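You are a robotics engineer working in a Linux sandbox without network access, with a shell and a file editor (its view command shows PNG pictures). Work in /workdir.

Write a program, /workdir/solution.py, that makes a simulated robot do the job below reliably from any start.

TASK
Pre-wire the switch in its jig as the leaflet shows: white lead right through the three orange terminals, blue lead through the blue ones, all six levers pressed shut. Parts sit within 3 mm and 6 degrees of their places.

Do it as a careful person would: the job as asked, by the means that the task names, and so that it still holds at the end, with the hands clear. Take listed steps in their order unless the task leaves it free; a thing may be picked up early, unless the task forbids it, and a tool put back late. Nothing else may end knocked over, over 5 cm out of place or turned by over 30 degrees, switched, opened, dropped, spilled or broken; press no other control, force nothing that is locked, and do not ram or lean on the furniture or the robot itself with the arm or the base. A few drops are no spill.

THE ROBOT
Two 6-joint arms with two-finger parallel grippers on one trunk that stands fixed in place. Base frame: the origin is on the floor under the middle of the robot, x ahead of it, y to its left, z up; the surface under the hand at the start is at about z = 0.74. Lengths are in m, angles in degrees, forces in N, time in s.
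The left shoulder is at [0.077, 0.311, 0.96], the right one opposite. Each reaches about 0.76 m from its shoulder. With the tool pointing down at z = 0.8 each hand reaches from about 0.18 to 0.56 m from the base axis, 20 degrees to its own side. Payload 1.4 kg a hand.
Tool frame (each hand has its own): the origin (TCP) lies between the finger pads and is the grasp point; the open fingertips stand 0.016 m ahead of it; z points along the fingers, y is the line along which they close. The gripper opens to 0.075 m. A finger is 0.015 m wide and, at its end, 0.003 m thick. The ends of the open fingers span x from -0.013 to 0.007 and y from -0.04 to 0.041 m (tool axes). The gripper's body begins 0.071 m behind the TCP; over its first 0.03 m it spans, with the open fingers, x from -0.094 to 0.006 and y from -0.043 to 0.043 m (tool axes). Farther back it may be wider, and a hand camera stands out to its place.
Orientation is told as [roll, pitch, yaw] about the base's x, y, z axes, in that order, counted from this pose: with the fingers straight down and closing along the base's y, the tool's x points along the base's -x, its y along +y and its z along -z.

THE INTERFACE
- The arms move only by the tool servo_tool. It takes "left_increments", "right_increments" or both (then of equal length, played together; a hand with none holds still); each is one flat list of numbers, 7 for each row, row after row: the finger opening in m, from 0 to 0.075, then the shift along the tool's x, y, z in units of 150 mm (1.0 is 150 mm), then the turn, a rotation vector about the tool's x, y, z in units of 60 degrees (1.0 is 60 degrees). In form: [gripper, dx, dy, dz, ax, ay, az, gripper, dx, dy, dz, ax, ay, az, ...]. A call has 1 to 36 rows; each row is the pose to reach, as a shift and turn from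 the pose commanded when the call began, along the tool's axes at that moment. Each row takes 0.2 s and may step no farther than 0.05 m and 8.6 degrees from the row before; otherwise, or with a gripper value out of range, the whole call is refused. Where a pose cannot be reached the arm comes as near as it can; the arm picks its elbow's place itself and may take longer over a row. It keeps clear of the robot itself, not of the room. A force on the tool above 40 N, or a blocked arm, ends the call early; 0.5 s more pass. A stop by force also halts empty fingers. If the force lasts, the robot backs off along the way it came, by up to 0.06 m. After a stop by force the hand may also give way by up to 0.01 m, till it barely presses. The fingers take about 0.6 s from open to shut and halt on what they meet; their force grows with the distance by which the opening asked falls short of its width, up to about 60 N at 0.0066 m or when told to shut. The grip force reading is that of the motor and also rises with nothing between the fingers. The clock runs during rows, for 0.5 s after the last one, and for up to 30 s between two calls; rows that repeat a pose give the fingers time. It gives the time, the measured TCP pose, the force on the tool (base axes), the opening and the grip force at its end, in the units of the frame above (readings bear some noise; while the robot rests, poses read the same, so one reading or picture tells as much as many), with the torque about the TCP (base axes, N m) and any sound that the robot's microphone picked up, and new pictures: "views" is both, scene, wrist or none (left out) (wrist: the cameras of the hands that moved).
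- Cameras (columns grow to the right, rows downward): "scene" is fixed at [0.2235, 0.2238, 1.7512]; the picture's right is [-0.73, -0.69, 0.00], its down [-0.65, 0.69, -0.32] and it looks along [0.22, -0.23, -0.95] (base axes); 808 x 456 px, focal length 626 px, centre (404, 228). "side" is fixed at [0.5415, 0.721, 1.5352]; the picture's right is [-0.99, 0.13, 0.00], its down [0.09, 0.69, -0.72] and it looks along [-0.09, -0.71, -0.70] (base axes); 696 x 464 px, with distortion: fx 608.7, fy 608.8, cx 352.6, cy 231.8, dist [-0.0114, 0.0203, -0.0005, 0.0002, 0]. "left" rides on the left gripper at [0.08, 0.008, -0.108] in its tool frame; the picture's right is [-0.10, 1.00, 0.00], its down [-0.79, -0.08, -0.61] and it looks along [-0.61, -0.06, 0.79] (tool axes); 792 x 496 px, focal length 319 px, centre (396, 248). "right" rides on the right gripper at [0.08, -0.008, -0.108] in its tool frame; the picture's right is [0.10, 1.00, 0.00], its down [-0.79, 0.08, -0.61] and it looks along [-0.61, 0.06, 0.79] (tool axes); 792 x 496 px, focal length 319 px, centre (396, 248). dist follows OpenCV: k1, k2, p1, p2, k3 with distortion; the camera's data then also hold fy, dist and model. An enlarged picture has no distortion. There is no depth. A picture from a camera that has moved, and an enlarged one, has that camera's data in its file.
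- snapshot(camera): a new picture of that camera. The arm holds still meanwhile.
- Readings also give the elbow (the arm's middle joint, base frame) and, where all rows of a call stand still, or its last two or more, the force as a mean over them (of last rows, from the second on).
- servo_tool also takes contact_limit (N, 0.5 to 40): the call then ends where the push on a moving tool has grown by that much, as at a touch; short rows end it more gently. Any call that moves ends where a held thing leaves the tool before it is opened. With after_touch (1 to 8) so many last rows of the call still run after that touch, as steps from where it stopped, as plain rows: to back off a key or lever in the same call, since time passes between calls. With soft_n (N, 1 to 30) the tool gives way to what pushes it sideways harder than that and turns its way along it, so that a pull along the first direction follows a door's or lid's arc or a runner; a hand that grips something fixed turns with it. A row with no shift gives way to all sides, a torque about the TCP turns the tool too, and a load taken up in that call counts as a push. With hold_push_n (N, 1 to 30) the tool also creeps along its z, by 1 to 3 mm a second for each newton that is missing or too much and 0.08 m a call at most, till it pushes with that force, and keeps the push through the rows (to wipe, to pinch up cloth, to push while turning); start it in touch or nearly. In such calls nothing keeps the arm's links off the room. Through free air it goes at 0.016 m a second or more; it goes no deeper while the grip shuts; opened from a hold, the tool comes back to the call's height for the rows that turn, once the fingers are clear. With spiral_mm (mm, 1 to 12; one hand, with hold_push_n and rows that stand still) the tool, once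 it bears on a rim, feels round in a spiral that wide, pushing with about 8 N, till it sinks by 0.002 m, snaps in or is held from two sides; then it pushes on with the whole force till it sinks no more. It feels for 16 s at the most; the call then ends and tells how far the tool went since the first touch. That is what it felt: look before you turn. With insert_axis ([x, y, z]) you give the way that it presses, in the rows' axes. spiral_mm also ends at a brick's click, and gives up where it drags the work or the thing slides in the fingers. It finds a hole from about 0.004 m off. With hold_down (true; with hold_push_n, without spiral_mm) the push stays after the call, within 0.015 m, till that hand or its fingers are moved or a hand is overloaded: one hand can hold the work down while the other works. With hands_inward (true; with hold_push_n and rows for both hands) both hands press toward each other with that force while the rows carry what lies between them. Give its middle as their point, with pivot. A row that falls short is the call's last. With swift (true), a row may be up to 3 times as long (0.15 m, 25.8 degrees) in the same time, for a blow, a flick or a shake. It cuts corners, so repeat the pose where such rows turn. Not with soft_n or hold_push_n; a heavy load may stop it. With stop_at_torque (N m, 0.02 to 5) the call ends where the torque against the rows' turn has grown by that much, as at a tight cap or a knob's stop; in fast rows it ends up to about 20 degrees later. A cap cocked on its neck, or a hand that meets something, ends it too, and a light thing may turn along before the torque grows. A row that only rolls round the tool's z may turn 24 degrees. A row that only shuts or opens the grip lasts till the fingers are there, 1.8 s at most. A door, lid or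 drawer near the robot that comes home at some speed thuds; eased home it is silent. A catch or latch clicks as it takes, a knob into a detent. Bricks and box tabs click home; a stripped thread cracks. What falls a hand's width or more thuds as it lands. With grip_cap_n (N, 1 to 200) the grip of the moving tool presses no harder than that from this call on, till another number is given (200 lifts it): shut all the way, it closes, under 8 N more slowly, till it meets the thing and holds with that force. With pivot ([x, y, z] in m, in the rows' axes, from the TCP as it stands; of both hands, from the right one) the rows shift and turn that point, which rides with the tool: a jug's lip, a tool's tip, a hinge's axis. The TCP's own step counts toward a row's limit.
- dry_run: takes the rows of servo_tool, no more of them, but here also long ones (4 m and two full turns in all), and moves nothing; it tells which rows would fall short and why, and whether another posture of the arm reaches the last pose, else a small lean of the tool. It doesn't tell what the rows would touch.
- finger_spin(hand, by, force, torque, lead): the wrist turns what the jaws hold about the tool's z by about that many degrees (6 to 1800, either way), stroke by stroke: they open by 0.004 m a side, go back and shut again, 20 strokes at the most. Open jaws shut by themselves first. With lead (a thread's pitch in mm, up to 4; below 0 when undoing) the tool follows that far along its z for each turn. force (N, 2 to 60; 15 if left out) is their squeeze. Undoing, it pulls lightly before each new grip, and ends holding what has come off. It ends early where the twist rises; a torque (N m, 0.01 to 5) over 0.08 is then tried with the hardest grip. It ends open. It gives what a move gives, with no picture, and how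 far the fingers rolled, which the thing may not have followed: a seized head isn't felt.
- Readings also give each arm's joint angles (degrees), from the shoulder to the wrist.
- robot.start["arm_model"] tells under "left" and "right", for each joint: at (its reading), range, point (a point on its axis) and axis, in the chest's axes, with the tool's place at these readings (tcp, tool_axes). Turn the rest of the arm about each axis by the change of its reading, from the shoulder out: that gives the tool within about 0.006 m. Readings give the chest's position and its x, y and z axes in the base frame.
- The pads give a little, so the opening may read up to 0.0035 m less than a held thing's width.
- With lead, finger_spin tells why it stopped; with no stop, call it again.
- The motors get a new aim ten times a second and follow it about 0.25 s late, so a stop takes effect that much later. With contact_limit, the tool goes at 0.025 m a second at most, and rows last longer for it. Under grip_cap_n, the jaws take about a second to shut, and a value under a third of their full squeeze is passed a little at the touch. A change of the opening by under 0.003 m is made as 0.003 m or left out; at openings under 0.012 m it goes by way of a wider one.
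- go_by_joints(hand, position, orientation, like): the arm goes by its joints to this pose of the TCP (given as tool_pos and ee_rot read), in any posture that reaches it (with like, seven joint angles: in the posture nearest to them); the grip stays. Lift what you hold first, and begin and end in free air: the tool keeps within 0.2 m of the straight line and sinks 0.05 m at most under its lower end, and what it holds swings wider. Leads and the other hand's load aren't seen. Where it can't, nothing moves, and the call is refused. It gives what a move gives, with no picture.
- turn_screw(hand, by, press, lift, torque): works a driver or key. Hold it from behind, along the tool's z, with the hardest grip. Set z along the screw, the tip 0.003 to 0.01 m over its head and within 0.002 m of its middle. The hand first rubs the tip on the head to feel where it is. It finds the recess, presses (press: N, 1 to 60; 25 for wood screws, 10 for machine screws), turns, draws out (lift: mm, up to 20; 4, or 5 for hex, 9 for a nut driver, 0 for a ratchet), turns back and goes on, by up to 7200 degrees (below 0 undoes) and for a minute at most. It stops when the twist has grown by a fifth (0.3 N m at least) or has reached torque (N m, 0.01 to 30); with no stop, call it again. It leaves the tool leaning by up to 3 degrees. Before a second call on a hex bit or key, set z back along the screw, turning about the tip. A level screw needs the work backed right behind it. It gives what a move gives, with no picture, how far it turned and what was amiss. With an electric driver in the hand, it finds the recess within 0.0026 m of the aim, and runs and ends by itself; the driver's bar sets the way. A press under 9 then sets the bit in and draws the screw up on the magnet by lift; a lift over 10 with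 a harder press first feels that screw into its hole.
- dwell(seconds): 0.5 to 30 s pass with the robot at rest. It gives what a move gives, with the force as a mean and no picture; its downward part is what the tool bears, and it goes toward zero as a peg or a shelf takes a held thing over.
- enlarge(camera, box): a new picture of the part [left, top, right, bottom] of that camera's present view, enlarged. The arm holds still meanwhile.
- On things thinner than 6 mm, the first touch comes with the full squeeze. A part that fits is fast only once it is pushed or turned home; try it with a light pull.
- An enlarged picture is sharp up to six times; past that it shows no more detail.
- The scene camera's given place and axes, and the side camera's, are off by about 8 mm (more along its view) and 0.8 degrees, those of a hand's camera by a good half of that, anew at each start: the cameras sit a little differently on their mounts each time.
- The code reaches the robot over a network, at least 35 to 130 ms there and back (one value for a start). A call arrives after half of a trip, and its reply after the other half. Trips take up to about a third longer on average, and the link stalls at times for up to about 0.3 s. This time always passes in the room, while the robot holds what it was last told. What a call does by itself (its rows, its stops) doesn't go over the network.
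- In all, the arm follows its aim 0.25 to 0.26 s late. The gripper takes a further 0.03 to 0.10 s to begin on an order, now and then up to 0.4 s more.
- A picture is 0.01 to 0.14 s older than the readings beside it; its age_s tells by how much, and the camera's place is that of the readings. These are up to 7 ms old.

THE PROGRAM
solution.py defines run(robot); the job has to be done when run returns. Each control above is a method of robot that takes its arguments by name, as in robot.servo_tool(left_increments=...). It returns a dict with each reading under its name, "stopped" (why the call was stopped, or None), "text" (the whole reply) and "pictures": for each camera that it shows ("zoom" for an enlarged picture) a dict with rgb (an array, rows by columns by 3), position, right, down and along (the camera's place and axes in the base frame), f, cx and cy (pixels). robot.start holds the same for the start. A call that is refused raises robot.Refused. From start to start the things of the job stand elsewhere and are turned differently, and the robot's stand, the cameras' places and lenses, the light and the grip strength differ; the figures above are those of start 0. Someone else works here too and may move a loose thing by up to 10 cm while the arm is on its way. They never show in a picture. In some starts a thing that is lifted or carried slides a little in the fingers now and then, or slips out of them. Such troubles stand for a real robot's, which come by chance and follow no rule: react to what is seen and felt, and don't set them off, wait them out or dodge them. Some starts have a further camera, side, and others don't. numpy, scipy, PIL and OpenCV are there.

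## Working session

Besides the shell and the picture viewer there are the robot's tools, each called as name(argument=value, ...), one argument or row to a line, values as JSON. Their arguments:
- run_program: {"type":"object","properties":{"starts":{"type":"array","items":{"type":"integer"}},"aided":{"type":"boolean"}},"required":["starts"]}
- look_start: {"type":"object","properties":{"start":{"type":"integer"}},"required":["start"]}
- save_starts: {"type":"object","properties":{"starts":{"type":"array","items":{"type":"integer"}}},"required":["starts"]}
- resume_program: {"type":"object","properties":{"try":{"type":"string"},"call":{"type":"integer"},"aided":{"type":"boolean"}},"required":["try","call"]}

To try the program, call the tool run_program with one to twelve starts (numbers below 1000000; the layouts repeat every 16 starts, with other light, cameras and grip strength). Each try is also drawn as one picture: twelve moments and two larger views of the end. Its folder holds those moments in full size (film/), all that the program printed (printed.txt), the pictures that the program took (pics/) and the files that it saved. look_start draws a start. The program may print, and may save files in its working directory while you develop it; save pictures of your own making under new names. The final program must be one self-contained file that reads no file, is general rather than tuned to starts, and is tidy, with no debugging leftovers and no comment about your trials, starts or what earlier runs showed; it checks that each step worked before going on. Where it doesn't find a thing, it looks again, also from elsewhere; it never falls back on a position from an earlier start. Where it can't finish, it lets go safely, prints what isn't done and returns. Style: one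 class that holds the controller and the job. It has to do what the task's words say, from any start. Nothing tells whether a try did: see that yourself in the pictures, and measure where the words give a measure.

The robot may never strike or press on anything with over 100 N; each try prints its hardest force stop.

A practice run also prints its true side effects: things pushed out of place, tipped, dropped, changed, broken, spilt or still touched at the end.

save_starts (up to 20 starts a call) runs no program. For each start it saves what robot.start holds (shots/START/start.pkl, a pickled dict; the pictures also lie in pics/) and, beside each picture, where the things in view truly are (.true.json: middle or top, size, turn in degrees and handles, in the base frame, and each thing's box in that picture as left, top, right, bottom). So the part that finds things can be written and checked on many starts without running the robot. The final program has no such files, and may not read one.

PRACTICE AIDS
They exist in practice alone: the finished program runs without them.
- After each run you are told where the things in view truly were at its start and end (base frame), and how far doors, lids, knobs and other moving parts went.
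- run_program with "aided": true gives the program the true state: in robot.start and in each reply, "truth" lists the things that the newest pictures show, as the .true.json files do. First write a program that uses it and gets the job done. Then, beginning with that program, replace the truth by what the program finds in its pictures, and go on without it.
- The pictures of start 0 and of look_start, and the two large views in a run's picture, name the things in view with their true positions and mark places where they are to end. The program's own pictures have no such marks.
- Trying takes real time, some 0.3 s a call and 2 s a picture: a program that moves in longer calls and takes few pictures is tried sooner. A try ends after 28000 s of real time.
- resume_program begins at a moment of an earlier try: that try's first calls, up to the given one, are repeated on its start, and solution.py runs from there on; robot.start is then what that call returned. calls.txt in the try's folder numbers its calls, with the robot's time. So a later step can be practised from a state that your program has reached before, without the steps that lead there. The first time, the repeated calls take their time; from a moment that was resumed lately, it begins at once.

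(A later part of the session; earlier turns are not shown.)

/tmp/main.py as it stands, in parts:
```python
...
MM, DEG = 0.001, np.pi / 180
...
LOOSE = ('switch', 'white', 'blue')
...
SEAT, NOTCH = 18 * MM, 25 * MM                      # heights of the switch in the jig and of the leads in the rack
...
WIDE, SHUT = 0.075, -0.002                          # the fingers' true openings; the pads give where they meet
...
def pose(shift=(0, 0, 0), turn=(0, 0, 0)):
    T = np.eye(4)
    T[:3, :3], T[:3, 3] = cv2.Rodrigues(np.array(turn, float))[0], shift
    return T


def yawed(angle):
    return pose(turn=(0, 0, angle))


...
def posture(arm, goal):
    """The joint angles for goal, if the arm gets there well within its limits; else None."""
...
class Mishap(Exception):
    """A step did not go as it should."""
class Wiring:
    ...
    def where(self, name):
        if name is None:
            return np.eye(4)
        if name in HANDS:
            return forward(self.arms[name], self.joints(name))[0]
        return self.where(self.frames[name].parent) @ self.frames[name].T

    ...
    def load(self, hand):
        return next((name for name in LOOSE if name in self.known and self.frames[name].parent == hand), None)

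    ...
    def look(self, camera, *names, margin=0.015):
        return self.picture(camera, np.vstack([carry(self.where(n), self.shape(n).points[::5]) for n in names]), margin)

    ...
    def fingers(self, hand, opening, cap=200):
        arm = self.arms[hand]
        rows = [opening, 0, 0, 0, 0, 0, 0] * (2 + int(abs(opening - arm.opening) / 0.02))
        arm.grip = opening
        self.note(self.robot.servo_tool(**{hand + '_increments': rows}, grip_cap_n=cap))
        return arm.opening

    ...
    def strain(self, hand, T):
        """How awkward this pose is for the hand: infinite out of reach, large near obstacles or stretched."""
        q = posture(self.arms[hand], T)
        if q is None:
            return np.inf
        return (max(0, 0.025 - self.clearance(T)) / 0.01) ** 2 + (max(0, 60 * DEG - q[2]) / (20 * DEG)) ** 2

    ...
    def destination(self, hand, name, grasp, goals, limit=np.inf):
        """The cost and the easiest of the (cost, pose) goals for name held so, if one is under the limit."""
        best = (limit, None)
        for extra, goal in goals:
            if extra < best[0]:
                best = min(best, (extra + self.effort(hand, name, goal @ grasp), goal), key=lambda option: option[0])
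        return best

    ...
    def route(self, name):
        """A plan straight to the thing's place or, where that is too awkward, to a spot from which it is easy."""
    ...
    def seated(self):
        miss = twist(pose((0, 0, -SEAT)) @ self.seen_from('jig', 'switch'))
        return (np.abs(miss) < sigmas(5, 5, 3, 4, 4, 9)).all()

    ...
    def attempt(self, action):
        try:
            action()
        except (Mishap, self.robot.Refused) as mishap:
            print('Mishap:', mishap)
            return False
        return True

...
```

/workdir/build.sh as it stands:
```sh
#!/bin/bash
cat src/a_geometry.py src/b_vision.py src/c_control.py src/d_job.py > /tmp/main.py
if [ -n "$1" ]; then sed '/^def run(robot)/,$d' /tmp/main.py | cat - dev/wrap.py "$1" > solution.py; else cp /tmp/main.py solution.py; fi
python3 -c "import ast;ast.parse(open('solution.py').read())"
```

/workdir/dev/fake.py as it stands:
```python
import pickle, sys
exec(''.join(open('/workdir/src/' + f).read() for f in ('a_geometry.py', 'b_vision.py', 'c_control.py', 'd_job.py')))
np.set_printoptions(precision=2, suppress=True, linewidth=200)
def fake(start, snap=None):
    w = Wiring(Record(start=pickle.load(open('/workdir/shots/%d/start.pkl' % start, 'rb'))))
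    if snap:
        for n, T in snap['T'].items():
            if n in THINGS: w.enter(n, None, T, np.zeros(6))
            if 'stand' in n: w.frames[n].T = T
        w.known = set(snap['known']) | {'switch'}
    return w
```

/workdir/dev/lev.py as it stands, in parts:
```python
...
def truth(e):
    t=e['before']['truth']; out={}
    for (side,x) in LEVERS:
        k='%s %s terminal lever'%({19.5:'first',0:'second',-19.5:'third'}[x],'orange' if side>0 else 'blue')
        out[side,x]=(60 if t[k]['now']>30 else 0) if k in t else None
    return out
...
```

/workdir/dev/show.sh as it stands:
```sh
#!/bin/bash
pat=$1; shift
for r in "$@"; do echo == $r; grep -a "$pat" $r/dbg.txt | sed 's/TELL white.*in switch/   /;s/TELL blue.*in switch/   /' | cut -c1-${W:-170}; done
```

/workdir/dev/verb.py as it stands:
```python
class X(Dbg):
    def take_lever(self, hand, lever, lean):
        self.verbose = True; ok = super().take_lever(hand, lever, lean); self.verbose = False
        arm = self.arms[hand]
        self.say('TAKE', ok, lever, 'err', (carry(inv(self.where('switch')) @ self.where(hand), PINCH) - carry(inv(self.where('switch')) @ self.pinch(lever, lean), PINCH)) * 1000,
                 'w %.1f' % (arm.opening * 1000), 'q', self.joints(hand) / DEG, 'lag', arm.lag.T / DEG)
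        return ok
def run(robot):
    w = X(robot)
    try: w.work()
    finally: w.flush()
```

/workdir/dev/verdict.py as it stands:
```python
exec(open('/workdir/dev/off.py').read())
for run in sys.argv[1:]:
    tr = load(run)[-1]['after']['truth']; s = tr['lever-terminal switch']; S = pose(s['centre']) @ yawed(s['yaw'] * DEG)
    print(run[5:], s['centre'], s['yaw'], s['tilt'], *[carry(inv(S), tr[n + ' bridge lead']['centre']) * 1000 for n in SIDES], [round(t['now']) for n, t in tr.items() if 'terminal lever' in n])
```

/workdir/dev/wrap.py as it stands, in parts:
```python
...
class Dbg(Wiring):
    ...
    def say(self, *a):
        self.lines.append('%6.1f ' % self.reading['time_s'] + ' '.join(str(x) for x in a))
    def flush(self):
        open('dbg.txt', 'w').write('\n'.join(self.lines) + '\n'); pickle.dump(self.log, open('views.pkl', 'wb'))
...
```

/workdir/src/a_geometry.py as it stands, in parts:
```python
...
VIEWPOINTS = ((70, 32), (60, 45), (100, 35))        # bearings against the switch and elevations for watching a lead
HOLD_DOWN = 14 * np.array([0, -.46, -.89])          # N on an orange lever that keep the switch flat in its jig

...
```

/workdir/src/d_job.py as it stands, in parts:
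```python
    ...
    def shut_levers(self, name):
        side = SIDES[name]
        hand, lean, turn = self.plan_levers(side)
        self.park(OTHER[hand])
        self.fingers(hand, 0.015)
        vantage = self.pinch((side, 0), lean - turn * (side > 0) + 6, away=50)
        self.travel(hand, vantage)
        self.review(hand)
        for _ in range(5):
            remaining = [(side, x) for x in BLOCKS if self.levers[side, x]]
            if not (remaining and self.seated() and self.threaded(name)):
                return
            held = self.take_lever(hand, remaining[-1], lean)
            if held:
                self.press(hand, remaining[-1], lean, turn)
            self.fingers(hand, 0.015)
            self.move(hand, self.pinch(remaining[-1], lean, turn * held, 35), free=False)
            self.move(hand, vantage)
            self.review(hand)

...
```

```bash
cd /workdir && grep -a -h "MISHAP" runs/0[34]*/dbg.txt | sed 's/^ *[0-9.]* //;s/row [0-9]*/row N/' | cut -c1-100 | sort | uniq -c | sort -rn; for r in runs/045_start3*; do echo -n "$(( $(grep -ac 'LEVERS.*\(right\|left\) camera' $r/dbg.txt) - $(grep -ac 'PRESS' $r/dbg.txt) - $(grep -ac 'PLAN' $r/dbg.txt) )) "; done; echo; grep -a -l "is not where it was" runs/*/dbg.txt
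```

```text
     72 MISHAP the white lead is not where it was
     52 MISHAP staged
     23 MISHAP the switch is out of reach
     20 MISHAP the switch is nowhere to be seen
     19 MISHAP the fingers got no hold of the white
     16 MISHAP a shut lever bars the way of the blue lead
     14 MISHAP the switch is not where it was
     12 MISHAP the fingers got no hold of the blue
      5 MISHAP stopped in row N (right hand): the held thing left the tool; the commanded pose is now the me
      3 MISHAP stopped in row N (left hand): the held thing left the tool; the commanded pose is now the mea
      2 MISHAP the blue lead cannot be seen in the hand
      1 MISHAP the white lead cannot be seen in the hand
      1 MISHAP the white is not where it was put
      1 MISHAP the white is not where it was
      1 MISHAP the blue lead lies badly in the fingers
      1 MISHAP stopped in row N (right hand): the force on the tool passed its limit at 41 N (the readings a
      1 MISHAP stopped in row N (right hand): the force on the tool passed its limit at 40 N (the readings a
2 1 0 0 0 0 0 0 5 0 0 0 
runs/028_start10/dbg.txt
runs/032_start109/dbg.txt
runs/036_start106/dbg.txt
runs/036_start107/dbg.txt
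runs/036_start109/dbg.txt
runs/036_start110/dbg.txt
runs/036_start111/dbg.txt
runs/038_start114/dbg.txt
```

```bash
cd /workdir && python3 - <<'E'
def edit(p, pairs):
    s=open(p).read()
    for a,b,*n in pairs:
        assert s.count(a)==(n[0] if n else 1),(p,a,s.count(a)); s=s.replace(a,b)
    open(p,'w').write(s)
edit('src/d_job.py',[("self.fingers(hand, 0.015)","self.fingers(hand, ASTRIDE)",2)])
edit('src/a_geometry.py',[("HOLD_DOWN = ","ASTRIDE = 0.017                                     # the opening at which the fingers fit between the levers\nHOLD_DOWN = ")])
E
./build.sh dev/verb.py
```

```text
(no output)
```

run_program(
  starts=[301,302,309],
  aided=true,
)

```text
start 301: the program ran to its end; ended at 390 s after 247 calls; force stops 0; side effects: none; picture: runs/047_start301/film.png
truly, at the start (base frame, m): lever-terminal switch middle [0.453, 0.077, 0.754], turned -141.0 degrees; white bridge lead middle [0.502, -0.24, 0.765], turned -90.0 degrees; blue bridge lead middle [0.458, -0.24, 0.765], turned -90.0 degrees; grey bell push module middle [0.47, 0.34, 0.757], turned -90.0 degrees; white socket module middle [0.47, 0.285, 0.757], turned -90.0 degrees; cream switch module middle [0.47, 0.23, 0.757], turned -90.0 degrees; red pigtail middle [0.561, 0.334, 0.788], turned -90.0 degrees; brown pigtail middle [0.562, 0.302, 0.788], turned -90.0 degrees; white pigtail middle [0.562, 0.268, 0.788], turned -90.0 degrees; blue pigtail middle [0.597, 0.333, 0.788], turned -90.0 degrees; first orange terminal lever middle [0.443, 0.057, 0.776], turned to 60.0 degrees (shut 0.0, open 60.0); green pigtail middle [0.597, 0.3, 0.788], turned -90.0 degrees; first blue terminal lever middle [0.432, 0.072, 0.776], turned to 60.0 degrees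 (shut 0.0, open 60.0); second orange terminal lever middle [0.459, 0.07, 0.776], turned to 60.0 degrees (shut 0.0, open 60.0); white face plate middle [0.49, 0.655, 0.757], turned -90.0 degrees; black pigtail middle [0.598, 0.268, 0.788], turned -90.0 degrees
truly, at the end (base frame, m): lever-terminal switch middle [0.526, -0.05, 0.772], turned -90.0 degrees; white bridge lead middle [0.536, -0.081, 0.781], turned -91.0 degrees; blue bridge lead middle [0.514, -0.081, 0.781], turned -91.0 degrees; grey bell push module middle [0.47, 0.34, 0.757], turned -90.0 degrees; white socket module middle [0.47, 0.285, 0.757], turned -90.0 degrees; first blue terminal lever middle [0.512, -0.07, 0.787], turned to 0.0 degrees (shut 0.0, open 60.0); cream switch module middle [0.47, 0.23, 0.757], turned -90.0 degrees; white face plate middle [0.49, 0.655, 0.757], turned -90.0 degrees; red pigtail middle [0.561, 0.334, 0.788], turned -90.0 degrees; second blue terminal lever middle [0.512, -0.05, 0.787], turned to 0.0 degrees (shut 0.0, open 60.0); first orange terminal lever middle [0.539, -0.07, 0.787], turned to -0.0 degrees (shut 0.0, open 60.0); brown pigtail middle [0.562, 0.302, 0.788], turned -90.0 degrees; third blue terminal lever middle [0.512, -0.031, 0.787], turned to 0.0 degrees (shut 0.0, open 60.0); second orange terminal lever middle [0.539, -0.05, 0.787], turned to -0.0 degrees (shut 0.0, open 60.0); white pigtail middle [0.562, 0.268, 0.788], turned -90.0 degrees; blue pigtail middle [0.597, 0.333, 0.788], turned -90.0 degrees
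truly, parts that move: first orange terminal lever turns from 0 (shut) to 60 (open) degrees: 60 at the start, 0 to 60 on the way, -0 at the end; first blue terminal lever turns from 0 (shut) to 60 (open) degrees: 60 at the start, 0 to 60 on the way, 0 at the end; second orange terminal lever turns from 0 (shut) to 60 (open) degrees: 60 at the start, 0 to 60 on the way, -0 at the end; second blue terminal lever turns from 0 (shut) to 60 (open) degrees: 60 at the start, 0 to 60 on the way, 0 at the end; third orange terminal lever turns from 0 (shut) to 60 (open) degrees: 60 at the start, 0 to 60 on the way, -0 at the end; third blue terminal lever turns from 0 (shut) to 60 (open) degrees: 60 at the start, 0 to 60 on the way, 0 at the end

start 302: the program ran to its end; ended at 411 s after 254 calls; force stops 0; side effects: none; picture: runs/047_start302/film.png
truly, at the start (base frame, m): lever-terminal switch middle [0.451, 0.183, 0.754], turned 112.0 degrees; white bridge lead middle [0.452, -0.19, 0.765], turned -90.0 degrees; blue bridge lead middle [0.408, -0.19, 0.765], turned -90.0 degrees; grey bell push module middle [0.42, 0.39, 0.757], turned -90.0 degrees; white socket module middle [0.42, 0.335, 0.757], turned -90.0 degrees; cream switch module middle [0.42, 0.28, 0.757], turned -90.0 degrees; red pigtail middle [0.511, 0.384, 0.788], turned -90.0 degrees; brown pigtail middle [0.512, 0.352, 0.788], turned -90.0 degrees; white pigtail middle [0.512, 0.318, 0.788], turned -90.0 degrees; blue pigtail middle [0.547, 0.384, 0.788], turned -90.0 degrees; green pigtail middle [0.547, 0.35, 0.788], turned -90.0 degrees; first orange terminal lever middle [0.435, 0.197, 0.776], turned to 60.0 degrees (shut 0.0, open 60.0); black pigtail middle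 [0.548, 0.318, 0.788], turned -90.0 degrees; first blue terminal lever middle [0.453, 0.204, 0.776], turned to 60.0 degrees (shut 0.0, open 60.0); yellow pigtail middle [0.548, 0.286, 0.788], turned -90.0 degrees; second orange terminal lever middle [0.442, 0.179, 0.776], turned to 60.0 degrees (shut 0.0, open 60.0)
truly, at the end (base frame, m): lever-terminal switch middle [0.475, 0.001, 0.772], turned -90.0 degrees; white bridge lead middle [0.486, -0.03, 0.781], turned -92.0 degrees; blue bridge lead middle [0.464, -0.03, 0.781], turned -91.0 degrees; grey bell push module middle [0.42, 0.39, 0.757], turned -90.0 degrees; white socket module middle [0.42, 0.335, 0.757], turned -90.0 degrees; cream switch module middle [0.42, 0.28, 0.757], turned -90.0 degrees; red pigtail middle [0.511, 0.384, 0.788], turned -90.0 degrees; brown pigtail middle [0.512, 0.352, 0.788], turned -90.0 degrees; white pigtail middle [0.512, 0.318, 0.788], turned -90.0 degrees; blue pigtail middle [0.547, 0.384, 0.788], turned -90.0 degrees; green pigtail middle [0.547, 0.35, 0.788], turned -90.0 degrees; black pigtail middle [0.548, 0.318, 0.788], turned -90.0 degrees; white face plate middle [0.44, 0.705, 0.757], turned -90.0 degrees; first blue terminal lever middle [0.461, -0.019, 0.787], turned to 0.0 degrees (shut 0.0, open 60.0); yellow pigtail middle [0.548, 0.286, 0.788], turned -90.0 degrees; second blue terminal lever middle [0.462, 0.001, 0.787], turned to 0.0 degrees (shut 0.0, open 60.0)
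truly, parts that move: first orange terminal lever turns from 0 (shut) to 60 (open) degrees: 60 at the start, 0 to 60 on the way, -0 at the end; first blue terminal lever turns from 0 (shut) to 60 (open) degrees: 60 at the start, 0 to 60 on the way, 0 at the end; second orange terminal lever turns from 0 (shut) to 60 (open) degrees: 60 at the start, 0 to 60 on the way, -0 at the end; third orange terminal lever turns from 0 (shut) to 60 (open) degrees: 60 at the start, 0 to 60 on the way, 0 at the end; third blue terminal lever turns from 0 (shut) to 60 (open) degrees: 60 at the start, 0.1 to 60 on the way, 0.1 at the end; second blue terminal lever turns from 0 (shut) to 60 (open) degrees: 60 at the start, 0 to 60 on the way, 0 at the end

start 309: the program ran to its end; ended at 467 s after 286 calls; force stops 0; side effects: none; picture: runs/047_start309/film.png
truly, at the start (base frame, m): lever-terminal switch middle [0.423, 0.184, 0.754], turned 98.0 degrees; white bridge lead middle [0.452, -0.19, 0.765], turned -90.0 degrees; blue bridge lead middle [0.408, -0.19, 0.765], turned -90.0 degrees; grey bell push module middle [0.42, 0.39, 0.757], turned -90.0 degrees; white socket module middle [0.42, 0.335, 0.757], turned -90.0 degrees; red pigtail middle [0.511, 0.384, 0.788], turned -90.0 degrees; cream switch module middle [0.42, 0.28, 0.757], turned -90.0 degrees; brown pigtail middle [0.512, 0.352, 0.788], turned -90.0 degrees; triple switch leaflet middle [0.65, -0.135, 0.873], turned -90.0 degrees; white pigtail middle [0.512, 0.318, 0.788], turned -90.0 degrees; blue pigtail middle [0.547, 0.383, 0.788], turned -90.0 degrees; first orange terminal lever middle [0.411, 0.202, 0.776], turned to 60.0 degrees (shut 0.0, open 60.0); green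 pigtail middle [0.547, 0.35, 0.788], turned -90.0 degrees; first blue terminal lever middle [0.43, 0.205, 0.776], turned to 60.0 degrees (shut 0.0, open 60.0); black pigtail middle [0.548, 0.318, 0.788], turned -90.0 degrees; second orange terminal lever middle [0.414, 0.183, 0.776], turned to 60.0 degrees (shut 0.0, open 60.0)
truly, at the end (base frame, m): lever-terminal switch middle [0.475, 0.0, 0.772], turned -90.0 degrees; white bridge lead middle [0.486, -0.031, 0.781], turned -89.0 degrees; blue bridge lead middle [0.464, -0.031, 0.781], turned -89.0 degrees; grey bell push module middle [0.42, 0.39, 0.757], turned -90.0 degrees; white socket module middle [0.42, 0.335, 0.757], turned -90.0 degrees; cream switch module middle [0.42, 0.28, 0.757], turned -90.0 degrees; red pigtail middle [0.511, 0.384, 0.788], turned -90.0 degrees; brown pigtail middle [0.512, 0.352, 0.788], turned -90.0 degrees; white pigtail middle [0.512, 0.318, 0.788], turned -90.0 degrees; blue pigtail middle [0.547, 0.383, 0.788], turned -90.0 degrees; green pigtail middle [0.547, 0.35, 0.788], turned -90.0 degrees; black pigtail middle [0.548, 0.318, 0.788], turned -90.0 degrees; white face plate middle [0.44, 0.705, 0.757], turned -90.0 degrees; first blue terminal lever middle [0.461, -0.02, 0.787], turned to 0.0 degrees (shut 0.0, open 60.0); yellow pigtail middle [0.548, 0.286, 0.788], turned -90.0 degrees; second blue terminal lever middle [0.461, -0.001, 0.787], turned to 0.0 degrees (shut 0.0, open 60.0)
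truly, parts that move: first orange terminal lever turns from 0 (shut) to 60 (open) degrees: 60 at the start, 0 to 60 on the way, -0 at the end; first blue terminal lever turns from 0 (shut) to 60 (open) degrees: 60 at the start, 0 to 60 on the way, 0 at the end; second orange terminal lever turns from 0 (shut) to 60 (open) degrees: 60 at the start, 0 to 60 on the way, -0 at the end; second blue terminal lever turns from 0 (shut) to 60 (open) degrees: 60 at the start, 0 to 60 on the way, 0 at the end; third orange terminal lever turns from 0 (shut) to 60 (open) degrees: 60 at the start, 0 to 60 on the way, -0 at the end; third blue terminal lever turns from 0 (shut) to 60 (open) degrees: 60 at the start, 0 to 60 on the way, 0 at the end
```

```bash
cd /workdir && python3 dev/verdict.py runs/047*; W=75 dev/show.sh "TAKE\| ST " runs/047* | sed 's/  */ /g;s/ q \[.*//'
```

```text
047_start301 [0.526, -0.05, 0.772] -90.0 0 [31. 10.  9.] [ 31. -12.   9.] [0, 0, 0, 0, 0, 0]
047_start302 [0.475, 0.001, 0.772] -90.0 0 [31. 11.  9.] [ 31. -11.   9.] [0, 0, 0, 0, 0, 0]
047_start309 [0.475, 0.0, 0.772] -90.0 0 [31. 11.  9.] [ 31. -11.   9.] [0, 0, 0, 0, 0, 0]
== runs/047_start301
 168.7 TAKE True (1, 19.5) err [0.87 0.61 1.06] w 9.6
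 176.3 ST [60, 12, 60, 60, 60, 60] [0.524, -0.05, 0.774] tilt 7
 191.6 TAKE True (1, 0) err [0.58 0.66 1.42] w 9.6
 199.4 ST [60, 0, 60, 23, 60, 60] [0.524, -0.05, 0.772] tilt 0
 215.1 TAKE True (1, -19.5) err [-0.02 0.39 -0.25] w 9.6
 222.7 ST [60, 0, 60, 0, 60, 20] [0.524, -0.05, 0.772] tilt 0
 315.9 TAKE True (-1, 19.5) err [-0.15 -1.01 -0.38] w 9.6
 323.4 ST [23, 0, 60, 0, 60, 0] [0.525, -0.05, 0.772] tilt 2
 339.2 TAKE True (-1, 0) err [-0.6 0.77 0.23] w 9.6
 346.6 ST [0, 0, 20, 0, 60, 0] [0.526, -0.05, 0.772] tilt 0
 370.6 TAKE True (-1, -19.5) err [ 0.1 -0.67 3.31] w 9.6
 377.9 ST [0, 0, 0, 0, 21, 0] [0.526, -0.05, 0.772] tilt 0
== runs/047_start302
 195.9 TAKE True (1, 19.5) err [0.3 0.39 1.83] w 9.9
 203.5 ST [60, 20, 60, 60, 60, 60] [0.474, 0.001, 0.772] tilt 1
 219.1 TAKE True (1, 0) err [0.74 0.21 1.03] w 9.7
 226.7 ST [60, 0, 60, 20, 60, 60] [0.474, 0.001, 0.772] tilt 0
 246.6 TAKE True (1, -19.5) err [ 1.02 0.01 -0.22] w 9.9
 254.2 ST [60, 0, 60, 0, 60, 17] [0.474, 0.001, 0.773] tilt 4
 337.4 TAKE True (-1, 19.5) err [ 0.66 -0.86 -1.17] w 9.9
 344.8 ST [24, 0, 60, 0, 60, 0] [0.475, 0.0, 0.772] tilt 3
 368.5 TAKE True (-1, 0) err [-0.15 -0.41 0.86] w 9.9
 375.9 ST [0, 0, 20, 0, 60, 0] [0.476, 0.0, 0.772] tilt 0
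 391.2 TAKE True (-1, -19.5) err [-0.11 -0.67 -1. ] w 9.9
 398.6 ST [0, 0, 0, 0, 23, 0] [0.475, 0.001, 0.773] tilt 2
== runs/047_start309
 223.8 TAKE True (1, 19.5) err [ 0.04 -0.41 0.13] w 9.6
 231.4 ST [60, 20, 60, 60, 60, 60] [0.474, 0.001, 0.772] tilt 0
 263.8 TAKE True (1, 0) err [-0.67 1.17 1.81] w 9.6
 271.4 ST [60, 0, 60, 15, 60, 60] [0.474, 0.0, 0.773] tilt 4
 287.5 TAKE True (1, -19.5) err [-1.1 -0.75 0.05] w 9.6
 295.1 ST [60, 0, 60, 0, 60, 17] [0.474, 0.0, 0.773] tilt 3
 394.2 TAKE True (-1, 19.5) err [ 0.26 -0.2 -0.97] w 9.6
 401.6 ST [21, 0, 60, 0, 60, 0] [0.475, 0.001, 0.772] tilt 1
 417.0 TAKE True (-1, 0) err [-0.91 1.84 1.67] w 9.9
 424.4 ST [0, 0, 20, 0, 60, 0] [0.475, 0.0, 0.772] tilt 0
 448.0 TAKE True (-1, -19.5) err [-0.72 0.07 0.24] w 9.9
 455.4 ST [0, 0, 0, 0, 20, 0] [0.476, 0.0, 0.772] tilt 0
```

```bash
cd /workdir && rm -rf src_v6 && cp -r src src_v6 && cat > dev/drops.py <<'E'
class X(Dbg):
    pending = False
    def travel(self, hand, goal):
        if self.pending and self.load(hand) == 'switch':
            self.pending = False; r = self.rng; J = self.where('jig')
            for _ in range(50):
                off = np.array([r.uniform(-.11, 0), r.uniform(-.075, .05), SEAT + r.uniform(.03, .04)])
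                if abs(off[0]) < .06 and abs(off[1]) < .025: continue
                P = J @ pose(off) @ yawed(r.uniform(-1, 1) * 60 * DEG); T = P @ inv(self.frames['switch'].T)
                if self.strain(hand, T) < 1: break
            super().travel(hand, T); self.say('STAGED drop', off * 1000)
            self.fingers(hand, WIDE); self.robot.dwell(seconds=1); self.look('scene', 'jig', margin=.08)
            t = self.truth['lever-terminal switch']; self.say('STAGED landed', t['centre'], t['yaw'], 'tilt', t['tilt'], [round(k['now']) for n, k in sorted(self.truth.items()) if 'terminal lever' in n])
            self.fingers(hand, 0); raise Mishap('staged')
        super().travel(hand, goal)
    def work(self):
        self.rng = np.random.default_rng(int(abs(sum(self.robot.start['left_joint angles']) * 1000 + self.robot.start['right_tool_pos'][0] * 1e4)))
        self.attempt(self.take_stock)
        for k in range(6):
            self.pending = True
            for _ in range(5):
                self.attempt(self.seat_switch)
                if not any(self.attempt(self.take_stock) for _ in range(2)): return self.say('STAGED LOST')
                if not self.pending and self.seated(): self.say('STAGED seated'); break
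            else: return self.say('STAGED STUCK')
def run(robot):
    w = X(robot)
    try: w.work()
    finally: w.flush()
E
./build.sh dev/drops.py
```

```text
(no output)
```

run_program(
  starts=[321,322,323,324],
  aided=true,
)

```text
start 321: the program ran to its end; ended at 631 s after 358 calls; force stops 0; side effects: none; picture: runs/048_start321/film.png
truly, at the start (base frame, m): lever-terminal switch middle [0.557, 0.097, 0.754], turned -2.0 degrees; white bridge lead middle [0.452, -0.24, 0.765], turned -90.0 degrees; blue bridge lead middle [0.408, -0.24, 0.765], turned -90.0 degrees; grey bell push module middle [0.42, 0.34, 0.757], turned -90.0 degrees; white socket module middle [0.42, 0.285, 0.757], turned -90.0 degrees; red pigtail middle [0.511, 0.334, 0.788], turned -90.0 degrees; brown pigtail middle [0.512, 0.302, 0.788], turned -90.0 degrees; cream switch module middle [0.42, 0.23, 0.757], turned -90.0 degrees; white pigtail middle [0.512, 0.268, 0.788], turned -90.0 degrees; blue pigtail middle [0.547, 0.333, 0.788], turned -90.0 degrees; green pigtail middle [0.547, 0.3, 0.788], turned -90.0 degrees; black pigtail middle [0.548, 0.268, 0.788], turned -90.0 degrees; white face plate middle [0.44, 0.655, 0.757], turned -90.0 degrees; yellow pigtail middle [0.548, 0.236, 0.788], turned -90.0 degrees; third blue terminal lever middle [0.537, 0.088, 0.776], turned to 60.0 degrees (shut 0.0, open 60.0); second blue terminal lever middle [0.556, 0.087, 0.776], turned to 60.0 degrees (shut 0.0, open 60.0)
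truly, at the end (base frame, m): lever-terminal switch middle [0.475, -0.049, 0.772], turned -90.0 degrees; white bridge lead middle [0.452, -0.24, 0.765], turned -90.0 degrees; blue bridge lead middle [0.408, -0.24, 0.765], turned -90.0 degrees; grey bell push module middle [0.42, 0.34, 0.757], turned -90.0 degrees; white socket module middle [0.42, 0.285, 0.757], turned -90.0 degrees; red pigtail middle [0.511, 0.334, 0.788], turned -90.0 degrees; cream switch module middle [0.42, 0.23, 0.757], turned -90.0 degrees; white face plate middle [0.44, 0.655, 0.757], turned -90.0 degrees; first blue terminal lever middle [0.465, -0.069, 0.794], turned to 60.0 degrees (shut 0.0, open 60.0); brown pigtail middle [0.512, 0.302, 0.788], turned -90.0 degrees; first orange terminal lever middle [0.484, -0.069, 0.794], turned to 60.0 degrees (shut 0.0, open 60.0); second blue terminal lever middle [0.465, -0.049, 0.794], turned to 60.0 degrees (shut 0.0, open 60.0); white pigtail middle [0.512, 0.268, 0.788], turned -90.0 degrees; blue pigtail middle [0.547, 0.333, 0.788], turned -90.0 degrees; second orange terminal lever middle [0.484, -0.049, 0.794], turned to 60.0 degrees (shut 0.0, open 60.0); third blue terminal lever middle [0.465, -0.03, 0.794], turned to 60.0 degrees (shut 0.0, open 60.0)
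truly, parts that move: third blue terminal lever turns from 0 (shut) to 60 (open) degrees: 60 at the start, 59.9 to 60 on the way, 60 at the end; second blue terminal lever turns from 0 (shut) to 60 (open) degrees: 60 at the start, 60 to 60 on the way, 60 at the end; third orange terminal lever turns from 0 (shut) to 60 (open) degrees: 60 at the start, 59.7 to 60 on the way, 60 at the end; second orange terminal lever turns from 0 (shut) to 60 (open) degrees: 60 at the start, 60 to 60 on the way, 60 at the end; first blue terminal lever turns from 0 (shut) to 60 (open) degrees: 60 at the start, 60 to 60 on the way, 60 at the end; first orange terminal lever turns from 0 (shut) to 60 (open) degrees: 60 at the start, 60 to 60 on the way, 60 at the end
Mishap: staged
Mishap: staged
Mishap: staged
Mishap: staged
Mishap: staged
Mishap: staged

start 322: the program ran to its end; ended at 653 s after 379 calls; force stops 0; side effects: none; picture: runs/048_start322/film.png
truly, at the start (base frame, m): lever-terminal switch middle [0.438, 0.061, 0.754], turned 129.0 degrees; white bridge lead middle [0.452, -0.29, 0.765], turned -90.0 degrees; blue bridge lead middle [0.408, -0.29, 0.765], turned -90.0 degrees; grey bell push module middle [0.42, 0.29, 0.757], turned -90.0 degrees; white socket module middle [0.42, 0.235, 0.757], turned -90.0 degrees; red pigtail middle [0.511, 0.284, 0.788], turned -90.0 degrees; brown pigtail middle [0.512, 0.252, 0.788], turned -90.0 degrees; cream switch module middle [0.42, 0.18, 0.757], turned -90.0 degrees; blue pigtail middle [0.547, 0.283, 0.788], turned -90.0 degrees; white pigtail middle [0.512, 0.218, 0.788], turned -90.0 degrees; green pigtail middle [0.547, 0.25, 0.788], turned -90.0 degrees; white face plate middle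 [0.44, 0.605, 0.757], turned -90.0 degrees; black pigtail middle [0.548, 0.218, 0.788], turned -90.0 degrees; yellow pigtail middle [0.548, 0.186, 0.788], turned -90.0 degrees; first blue terminal lever middle [0.433, 0.082, 0.776], turned to 60.0 degrees (shut 0.0, open 60.0); first orange terminal lever middle [0.418, 0.071, 0.776], turned to 60.0 degrees (shut 0.0, open 60.0)
truly, at the end (base frame, m): lever-terminal switch middle [0.475, -0.101, 0.772], turned -90.0 degrees; white bridge lead middle [0.452, -0.29, 0.765], turned -90.0 degrees; blue bridge lead middle [0.408, -0.29, 0.765], turned -90.0 degrees; grey bell push module middle [0.42, 0.29, 0.757], turned -90.0 degrees; first blue terminal lever middle [0.465, -0.12, 0.794], turned to 60.0 degrees (shut 0.0, open 60.0); white face plate middle [0.44, 0.605, 0.757], turned -90.0 degrees; second blue terminal lever middle [0.465, -0.101, 0.794], turned to 60.0 degrees (shut 0.0, open 60.0); first orange terminal lever middle [0.484, -0.12, 0.794], turned to 60.0 degrees (shut 0.0, open 60.0); second orange terminal lever middle [0.484, -0.101, 0.794], turned to 60.0 degrees (shut 0.0, open 60.0); third blue terminal lever middle [0.465, -0.081, 0.794], turned to 60.0 degrees (shut 0.0, open 60.0); white socket module middle [0.42, 0.235, 0.757], turned -90.0 degrees; third orange terminal lever middle [0.484, -0.081, 0.794], turned to 60.0 degrees (shut 0.0, open 60.0); red pigtail middle [0.511, 0.284, 0.788], turned -90.0 degrees; brown pigtail middle [0.512, 0.252, 0.788], turned -90.0 degrees; cream switch module middle [0.42, 0.18, 0.757], turned -90.0 degrees; blue pigtail middle [0.547, 0.283, 0.788], turned -90.0 degrees
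truly, parts that move: first blue terminal lever turns from 0 (shut) to 60 (open) degrees: 60 at the start, 60 to 60 on the way, 60 at the end; first orange terminal lever turns from 0 (shut) to 60 (open) degrees: 60 at the start, 59.8 to 60 on the way, 60 at the end; third orange terminal lever turns from 0 (shut) to 60 (open) degrees: 60 at the start, 59.9 to 60 on the way, 60 at the end; second orange terminal lever turns from 0 (shut) to 60 (open) degrees: 60 at the start, 60 to 60 on the way, 60 at the end; third blue terminal lever turns from 0 (shut) to 60 (open) degrees: 60 at the start, 60 to 60 on the way, 60 at the end; second blue terminal lever turns from 0 (shut) to 60 (open) degrees: 60 at the start, 60 to 60 on the way, 60 at the end
Mishap: staged
Mishap: staged
Mishap: staged
Mishap: the switch lies badly in the fingers
Mishap: staged
Mishap: staged
Mishap: staged

start 323: the program ran to its end; ended at 695 s after 391 calls; force stops 0; side effects: none; picture: runs/048_start323/film.png
truly, at the start (base frame, m): lever-terminal switch middle [0.497, 0.184, 0.754], turned -147.0 degrees; white bridge lead middle [0.502, -0.19, 0.765], turned -90.0 degrees; blue bridge lead middle [0.458, -0.19, 0.765], turned -90.0 degrees; grey bell push module middle [0.47, 0.39, 0.757], turned -90.0 degrees; white socket module middle [0.47, 0.335, 0.757], turned -90.0 degrees; cream switch module middle [0.47, 0.28, 0.757], turned -90.0 degrees; red pigtail middle [0.561, 0.384, 0.788], turned -90.0 degrees; brown pigtail middle [0.562, 0.352, 0.788], turned -90.0 degrees; white pigtail middle [0.562, 0.318, 0.788], turned -90.0 degrees; blue pigtail middle [0.597, 0.383, 0.788], turned -90.0 degrees; green pigtail middle [0.597, 0.35, 0.788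], turned -90.0 degrees; first blue terminal lever middle [0.475, 0.182, 0.776], turned to 60.0 degrees (shut 0.0, open 60.0); second blue terminal lever middle [0.492, 0.192, 0.776], turned to 60.0 degrees (shut 0.0, open 60.0); third blue terminal lever middle [0.508, 0.203, 0.776], turned to 60.0 degrees (shut 0.0, open 60.0); black pigtail middle [0.598, 0.318, 0.788], turned -90.0 degrees; first orange terminal lever middle [0.486, 0.166, 0.776], turned to 60.0 degrees (shut 0.0, open 60.0)
truly, at the end (base frame, m): lever-terminal switch middle [0.525, 0.001, 0.772], turned -90.0 degrees; white bridge lead middle [0.502, -0.19, 0.765], turned -90.0 degrees; blue bridge lead middle [0.458, -0.19, 0.765], turned -90.0 degrees; grey bell push module middle [0.47, 0.39, 0.757], turned -90.0 degrees; white socket module middle [0.47, 0.335, 0.757], turned -90.0 degrees; cream switch module middle [0.47, 0.28, 0.757], turned -90.0 degrees; red pigtail middle [0.561, 0.384, 0.788], turned -90.0 degrees; brown pigtail middle [0.562, 0.352, 0.788], turned -90.0 degrees; white pigtail middle [0.562, 0.318, 0.788], turned -90.0 degrees; blue pigtail middle [0.597, 0.383, 0.788], turned -90.0 degrees; first blue terminal lever middle [0.516, -0.019, 0.794], turned to 60.0 degrees (shut 0.0, open 60.0); green pigtail middle [0.597, 0.35, 0.788], turned -90.0 degrees; white face plate middle [0.49, 0.705, 0.757], turned -90.0 degrees; first orange terminal lever middle [0.535, -0.019, 0.794], turned to 60.0 degrees (shut 0.0, open 60.0); black pigtail middle [0.598, 0.318, 0.788], turned -90.0 degrees; second blue terminal lever middle [0.516, 0.001, 0.794], turned to 60.0 degrees (shut 0.0, open 60.0)
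truly, parts that move: first blue terminal lever turns from 0 (shut) to 60 (open) degrees: 60 at the start, 59.8 to 60 on the way, 60 at the end; second blue terminal lever turns from 0 (shut) to 60 (open) degrees: 60 at the start, 59.8 to 60 on the way, 60 at the end; third blue terminal lever turns from 0 (shut) to 60 (open) degrees: 60 at the start, 59.9 to 60 on the way, 60 at the end; first orange terminal lever turns from 0 (shut) to 60 (open) degrees: 60 at the start, 51.3 to 60 on the way, 60 at the end; second orange terminal lever turns from 0 (shut) to 60 (open) degrees: 60 at the start, 60 to 60 on the way, 60 at the end; third orange terminal lever turns from 0 (shut) to 60 (open) degrees: 60 at the start, 59.5 to 60 on the way, 60 at the end
Mishap: staged
Mishap: staged
Mishap: the switch is not where it was put
Mishap: staged
Mishap: staged
Mishap: the fingers got no hold of the switch
Mishap: staged
Mishap: staged

start 324: the program ran to its end; ended at 682 s after 380 calls; force stops 0; side effects: none; picture: runs/048_start324/film.png
truly, at the start (base frame, m): lever-terminal switch middle [0.504, 0.208, 0.754], turned -54.0 degrees; white bridge lead middle [0.502, -0.14, 0.765], turned -90.0 degrees; blue bridge lead middle [0.458, -0.14, 0.765], turned -90.0 degrees; grey bell push module middle [0.47, 0.44, 0.757], turned -90.0 degrees; white socket module middle [0.47, 0.385, 0.757], turned -90.0 degrees; cream switch module middle [0.47, 0.33, 0.757], turned -90.0 degrees; red pigtail middle [0.561, 0.434, 0.788], turned -90.0 degrees; brown pigtail middle [0.562, 0.402, 0.788], turned -90.0 degrees; white pigtail middle [0.562, 0.368, 0.788], turned -90.0 degrees; blue pigtail middle [0.597, 0.433, 0.788], turned -90.0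 degrees; third blue terminal lever middle [0.485, 0.218, 0.776], turned to 60.0 degrees (shut 0.0, open 60.0); third orange terminal lever middle [0.5, 0.229, 0.776], turned to 60.0 degrees (shut 0.0, open 60.0); green pigtail middle [0.597, 0.4, 0.788], turned -90.0 degrees; black pigtail middle [0.598, 0.368, 0.788], turned -90.0 degrees; second blue terminal lever middle [0.496, 0.202, 0.776], turned to 60.0 degrees (shut 0.0, open 60.0); second orange terminal lever middle [0.511, 0.213, 0.776], turned to 60.0 degrees (shut 0.0, open 60.0)
truly, at the end (base frame, m): lever-terminal switch middle [0.525, 0.049, 0.772], turned -90.0 degrees; white bridge lead middle [0.502, -0.14, 0.765], turned -90.0 degrees; blue bridge lead middle [0.458, -0.14, 0.765], turned -90.0 degrees; grey bell push module middle [0.47, 0.44, 0.757], turned -90.0 degrees; white socket module middle [0.47, 0.385, 0.757], turned -90.0 degrees; cream switch module middle [0.47, 0.33, 0.757], turned -90.0 degrees; red pigtail middle [0.561, 0.434, 0.788], turned -90.0 degrees; brown pigtail middle [0.562, 0.402, 0.788], turned -90.0 degrees; white pigtail middle [0.562, 0.368, 0.788], turned -90.0 degrees; blue pigtail middle [0.597, 0.433, 0.788], turned -90.0 degrees; green pigtail middle [0.597, 0.4, 0.788], turned -90.0 degrees; black pigtail middle [0.598, 0.368, 0.788], turned -90.0 degrees; yellow pigtail middle [0.598, 0.336, 0.788], turned -90.0 degrees; white face plate middle [0.49, 0.755, 0.757], turned -90.0 degrees; first blue terminal lever middle [0.515, 0.03, 0.794], turned to 60.0 degrees (shut 0.0, open 60.0); first orange terminal lever middle [0.534, 0.03, 0.794], turned to 60.0 degrees (shut 0.0, open 60.0)
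truly, parts that move: third blue terminal lever turns from 0 (shut) to 60 (open) degrees: 60 at the start, 59.9 to 60 on the way, 60 at the end; third orange terminal lever turns from 0 (shut) to 60 (open) degrees: 60 at the start, 60 to 60 on the way, 60 at the end; second blue terminal lever turns from 0 (shut) to 60 (open) degrees: 60 at the start, 60 to 60 on the way, 60 at the end; second orange terminal lever turns from 0 (shut) to 60 (open) degrees: 60 at the start, 60 to 60 on the way, 60 at the end; first blue terminal lever turns from 0 (shut) to 60 (open) degrees: 60 at the start, 59.9 to 60 on the way, 60 at the end; first orange terminal lever turns from 0 (shut) to 60 (open) degrees: 60 at the start, 60 to 60 on the way, 60 at the end
Mishap: the switch lies badly in the fingers
Mishap: staged
Mishap: the switch lies badly in the fingers
Mishap: staged
Mishap: staged
Mishap: staged
Mishap: staged
Mishap: staged
```

```bash
cd /workdir && W=120 dev/show.sh "STAGED l\|STAGED [LS]\|MISHAP [^s]\|MISHAP sto" runs/048* | sed 's/  */ /g'
```

```text
== runs/048_start321
 59.3 STAGED landed [0.426, -0.027, 0.781] -91.0 tilt 22 [60, 60, 60, 60, 60, 60]
 162.9 STAGED landed [0.386, 0.015, 0.754] -99.0 tilt 0 [60, 60, 60, 60, 60, 60]
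 258.8 STAGED landed [0.374, -0.03, 0.759] -160.0 tilt 10 [60, 60, 60, 60, 60, 60]
 360.1 STAGED landed [0.425, 0.071, 0.759] -30.0 tilt 12 [60, 60, 60, 60, 60, 60]
 458.2 STAGED landed [0.354, -0.025, 0.754] -62.0 tilt 0 [60, 60, 60, 60, 60, 60]
 552.0 STAGED landed [0.482, -0.037, 0.779] -140.0 tilt 13 [60, 60, 60, 60, 60, 60]
== runs/048_start322
 58.6 STAGED landed [0.393, -0.066, 0.759] -90.0 tilt 17 [60, 60, 60, 60, 60, 60]
 154.3 STAGED landed [0.482, 0.01, 0.765] -72.0 tilt 18 [60, 60, 60, 60, 60, 60]
 248.5 STAGED landed [0.409, 0.011, 0.76] -9.0 tilt 20 [60, 60, 60, 60, 60, 60]
 299.1 MISHAP the switch lies badly in the fingers
 390.9 STAGED landed [0.375, -0.029, 0.759] -32.0 tilt 10 [60, 60, 60, 60, 60, 60]
 485.7 STAGED landed [0.508, -0.03, 0.776] -80.0 tilt 16 [60, 60, 60, 60, 60, 60]
 581.2 STAGED landed [0.417, 0.021, 0.759] -25.0 tilt 12 [60, 60, 60, 60, 60, 60]
== runs/048_start323
 56.9 STAGED landed [0.443, 0.105, 0.754] -115.0 tilt 0 [60, 60, 60, 60, 60, 60]
 156.4 STAGED landed [0.54, 0.019, 0.78] -123.0 tilt 15 [60, 60, 60, 60, 60, 60]
 197.4 MISHAP the switch is not where it was put
 271.6 STAGED landed [0.564, 0.059, 0.779] -116.0 tilt 18 [60, 60, 60, 60, 60, 60]
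 374.7 STAGED landed [0.456, 0.128, 0.754] -133.0 tilt 0 [60, 60, 60, 60, 60, 60]
 470.0 MISHAP the fingers got no hold of the switch
 520.0 STAGED landed [0.438, 0.092, 0.754] -121.0 tilt 0 [60, 60, 60, 60, 60, 60]
 616.5 STAGED landed [0.414, 0.043, 0.754] -78.0 tilt 0 [60, 60, 60, 60, 60, 60]
== runs/048_start324
 49.3 MISHAP the switch lies badly in the fingers
 58.3 STAGED landed [0.432, 0.106, 0.754] -99.0 tilt 0 [60, 60, 60, 60, 60, 60]
 108.9 MISHAP the switch lies badly in the fingers
 205.6 STAGED landed [0.543, 0.165, 0.761] -44.0 tilt 14 [60, 60, 60, 60, 60, 60]
 301.5 STAGED landed [0.508, 0.157, 0.765] -84.0 tilt 19 [60, 60, 60, 60, 60, 60]
 396.9 STAGED landed [0.437, 0.084, 0.754] -79.0 tilt 0 [60, 60, 60, 60, 60, 60]
 496.3 STAGED landed [0.507, 0.047, 0.78] -27.0 tilt 14 [60, 60, 60, 60, 60, 60]
 602.0 STAGED landed [0.43, 0.062, 0.754] -72.0 tilt 0 [60, 60, 60, 60, 60, 60]
```

```bash
cd /workdir && f() { awk -v a=$2 -v b=$3 '$1>=a && $1<=b' runs/048_start$1/dbg.txt | grep -av "white\|blue\|LEVERS" | sed 's/  */ /g;s/ sig .*//' | cut -c1-130; echo; }; f 324 33 50; f 324 85 109; f 323 178 230; f 323 455 471
```

```text
 37.8 v14 left camera switch OK share 0.82 n 376 inn [-3.71 -3.75 -1.12 0.02 0.45 0.13]
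 40.2 v15 left camera switch OK share 0.87 n 390 inn [ 1.25 -1.78 0.01 0.03 0.02 -0.19]
 49.3 v16 left camera switch OK share 0.86 n 380 inn [-0.17 -0.61 0.33 0.48 -0.07 -0.17]
 49.3 MISHAP the switch lies badly in the fingers
 49.3 STEP take_stock 

 89.9 TELL switch [433.13 108.42 754.11] yaw -99.8 truth ([0.432, 0.106, 0.754], -99.0, 0)
 89.9 STEP seat_switch 
 89.9 ROUTE switch left final 1.6 took 0.1
 97.4 v25 left camera switch OK share 0.87 n 399 inn [-0.27 0.07 -0.26 -0.25 -0.05 0.23]
 99.9 v26 left camera switch OK share 0.87 n 387 inn [ 0.26 -0.77 -0.11 -0.05 -0.07 -0.1 ]
 108.9 v27 left camera switch OK share 0.84 n 366 inn [ 2.37 -0.62 0.22 0.21 -0.07 -0.62]
 108.9 MISHAP the switch lies badly in the fingers
 108.9 STEP take_stock 

 197.4 v42 left camera jig OK share 1.00 n 121 inn [-1.73 -0.68 1.55 0.01 0.18 0.09]
 197.4 v42 left camera switch FAIL share 0.03 n 12 inn [-0.33 -0.1 0.15 -0.06 0.5 -0.74]
 197.4 MISHAP the switch is not where it was put
 197.4 STEP take_stock 
 204.0 v43 scene camera switch OK share 0.88 n 421 inn [ -0.86 -21.49 -12.59 -0.47 -0.65 3.02]
 204.0 STEP seat_switch 
 204.0 ROUTE switch right final 1.7 took 0.2
 210.7 v47 right camera switch OK share 0.85 n 399 inn [ -2.08 1.35 -14.38 0.09 0.27 -0.2 ]
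 213.4 v48 right camera switch OK share 0.82 n 372 inn [ 0.96 -1.36 -1.02 -0.06 0.09 0.14]
 223.5 v49 right camera switch OK share 0.66 n 240 inn [ 0.8 -1.1 0.24 -0.1 0.02 -0.28]

 458.0 v95 scene camera switch OK share 0.89 n 411 inn [-0.08 -0.25 0.32 0.19 -0.28 0.07]
 458.0 STAGED seated
 458.0 STEP seat_switch 
 458.0 ROUTE switch right final 1.8 took 0.1
 464.6 v99 right camera switch OK share 0.80 n 360 inn [-0.82 -0.53 -0.5 -0.05 0.05 0.03]
 467.0 v100 right camera switch OK share 0.81 n 335 inn [-0.19 0.24 0.3 0.01 0.07 0.02]
 470.0 MISHAP the fingers got no hold of the switch
 470.0 STEP take_stock 
```

```bash
cd /workdir && f() { awk -v a=$2 -v b=$3 '$1>=a && $1<=b' runs/048_start$1/dbg.txt | grep -av "white\|blue\|LEVERS" | sed 's/  */ /g' | cut -c1-170; echo; }; f 323 157 198; python3 - <<'E'
import pickle
L=pickle.load(open('runs/048_start323/views.pkl','rb'))
for e in L:
    if 36<=e['n']<=48 and e['name']=='switch':
        t=e['after']['truth']['lever-terminal switch']; print(e['n'],e['camera'],t['centre'],t['yaw'],t['tilt'],e['after']['T']['switch'][:3,3].round(3), round(e['after']['opening']['left'],4))
E
```

```text
 159.9 MISHAP staged
 159.9 STEP take_stock 
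 171.1 v40 left camera jig OK share 0.85 n 64 inn [-1.15 -2.07 -1.08 -0.37 0.14 0.13] sig [4.51 3.7 3.41 0.63 0.7 0.58] chi 0.7
 171.1 v40 left camera switch FAIL share 0.02 n 8 inn [-0.05 0.22 0.29 -0.59 0.37 -0.4 ] sig [1.03 1.43 1.23 2.01 2.01 2.01] chi 0.5
 173.7 v41 left camera jig OK share 0.84 n 65 inn [-0.31 -0.49 -0.03 -0.06 -0.03 0.09] sig [1.96 0.91 1.82 0.39 0.45 0.34] chi 0.6
 173.7 v41 left camera switch FAIL share 0.02 n 9 inn [-0. 0.27 0.34 -0.6 0.33 -0.39] sig [1.43 1.75 1.58 2.84 2.83 2.84] chi 0.4
 197.4 v42 left camera jig OK share 1.00 n 121 inn [-1.73 -0.68 1.55 0.01 0.18 0.09] sig [3.31 2.53 3.08 0.51 0.54 0.39] chi 0.9
 197.4 v42 left camera switch FAIL share 0.03 n 12 inn [-0.33 -0.1 0.15 -0.06 0.5 -0.74] sig [2.07 2.33 2.2 3.01 3.01 3.01] chi 0.3
 197.4 MISHAP the switch is not where it was put
 197.4 STEP take_stock 

36 left camera [0.526, 0.0, 0.772] -90.0 0 [ 0.521 -0.002  0.758] 0.0749
37 left camera [0.526, 0.0, 0.772] -90.0 0 [ 0.521 -0.003  0.758] 0.0749
38 left camera [0.523, 0.001, 0.803] -90.0 1 [ 0.519 -0.002  0.79 ] 0.0564
40 left camera [0.382, 0.014, 0.774] 137.0 5 [ 0.364 -0.     0.781] 0.0487
41 left camera [0.379, 0.016, 0.756] 137.0 5 [0.361 0.001 0.763] 0.0487
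42 left camera [0.38, 0.015, 0.754] 139.0 0 [ 0.36  -0.003  0.757] 0.0746
43 scene camera [0.38, 0.015, 0.754] 139.0 0 [0.376 0.011 0.755] 0.0746
47 right camera [0.38, 0.015, 0.754] 139.0 0 [0.377 0.01  0.747] 0.0746
48 right camera [0.38, 0.015, 0.754] 139.0 0 [0.377 0.011 0.745] 0.0746
```

```bash
cd /workdir && cat > /tmp/r.py <<'E'
exec(open('/workdir/dev/fake.py').read())
import glob
def room(w, hand, T):
    q = posture(w.arms[hand], T); d = np.abs(q[:, None] - w.arms[hand].limits).min(1) / DEG; return 'j%d:%.0f' % (d.argmin() + 1, d.min())
for run in sorted(glob.glob('runs/045_start3*')) + ['runs/048_start324']:
    L = pickle.load(open(run + '/views.pkl', 'rb')); out = []
    first = next(e for i, e in enumerate(L) if e['camera'] != 'scene camera' and e['name'] == 'switch')
    for name in LOOSE:
        e = first if name == 'switch' else next((e for e in L if e['camera'] != 'scene camera' and e['name'] == name), None)
        if e is None: continue
        w = fake(113, e['before']); p = w.route(name)
        goal = w.destination(p.hand, name, p.grasp, p.goals)[1]
        out.append('%s %s %s %.1f %s %s' % (name[0], p.hand[0], 'F' if p.final else 'D', p.cost, room(w, p.hand, w.where(name) @ p.grasp), room(w, p.hand, goal @ p.grasp)))
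    print(run[-3:], ' | '.join(out))
E
python3 /tmp/r.py
```

```text
301 s r F 1.5 j3:41 j3:23 | w r F 0.7 j6:30 j3:23 | b r F 0.5 j6:31 j3:10
302 s l D 5.9 j4:34 j4:30 | w r F 0.5 j4:38 j3:10 | b r F 0.0 j6:40 j4:19
303 s l F 1.8 j3:61 j3:33 | w r F 1.3 j4:28 j3:30 | b r F 0.7 j4:36 j3:21
304 s l F 1.1 j6:3 j3:30 | w r F 0.8 j4:36 j3:19 | b r F 0.7 j4:42 j4:29
305 s l F 1.5 j3:41 j3:24 | w r F 0.0 j6:31 j4:21 | b r F 0.0 j6:33 j4:26
306 s l D 5.0 j4:25 j4:35 | w r F 0.0 j6:24 j4:23 | b r F 0.0 j6:25 j4:28
307 s l F 1.8 j5:59 j3:28 | w r F 1.2 j4:30 j3:11 | b r F 0.7 j4:37 j3:24
308 s l F 1.5 j5:59 j3:23 | w r F 1.5 j4:28 j3:18 | b r F 1.3 j4:36 j3:28
309 s l D 5.8 j6:2 j6:32 | w r F 0.2 j6:39 j4:15 | b r F 0.0 j6:41 j4:21
310 s l D 7.5 j3:24 j6:21 | w r F 1.3 j4:28 j3:27 | b r F 0.8 j4:36 j3:17
311 s l D 6.5 j4:21 j6:25 | w r F 0.7 j6:31 j3:24 | b r F 0.4 j6:31 j3:12
312 s l F 0.0 j6:10 j6:3 | w r F 2.5 j4:21 j3:12 | b r F 2.0 j4:30 j3:21
324 s l F 1.5 j5:58 j3:23
```

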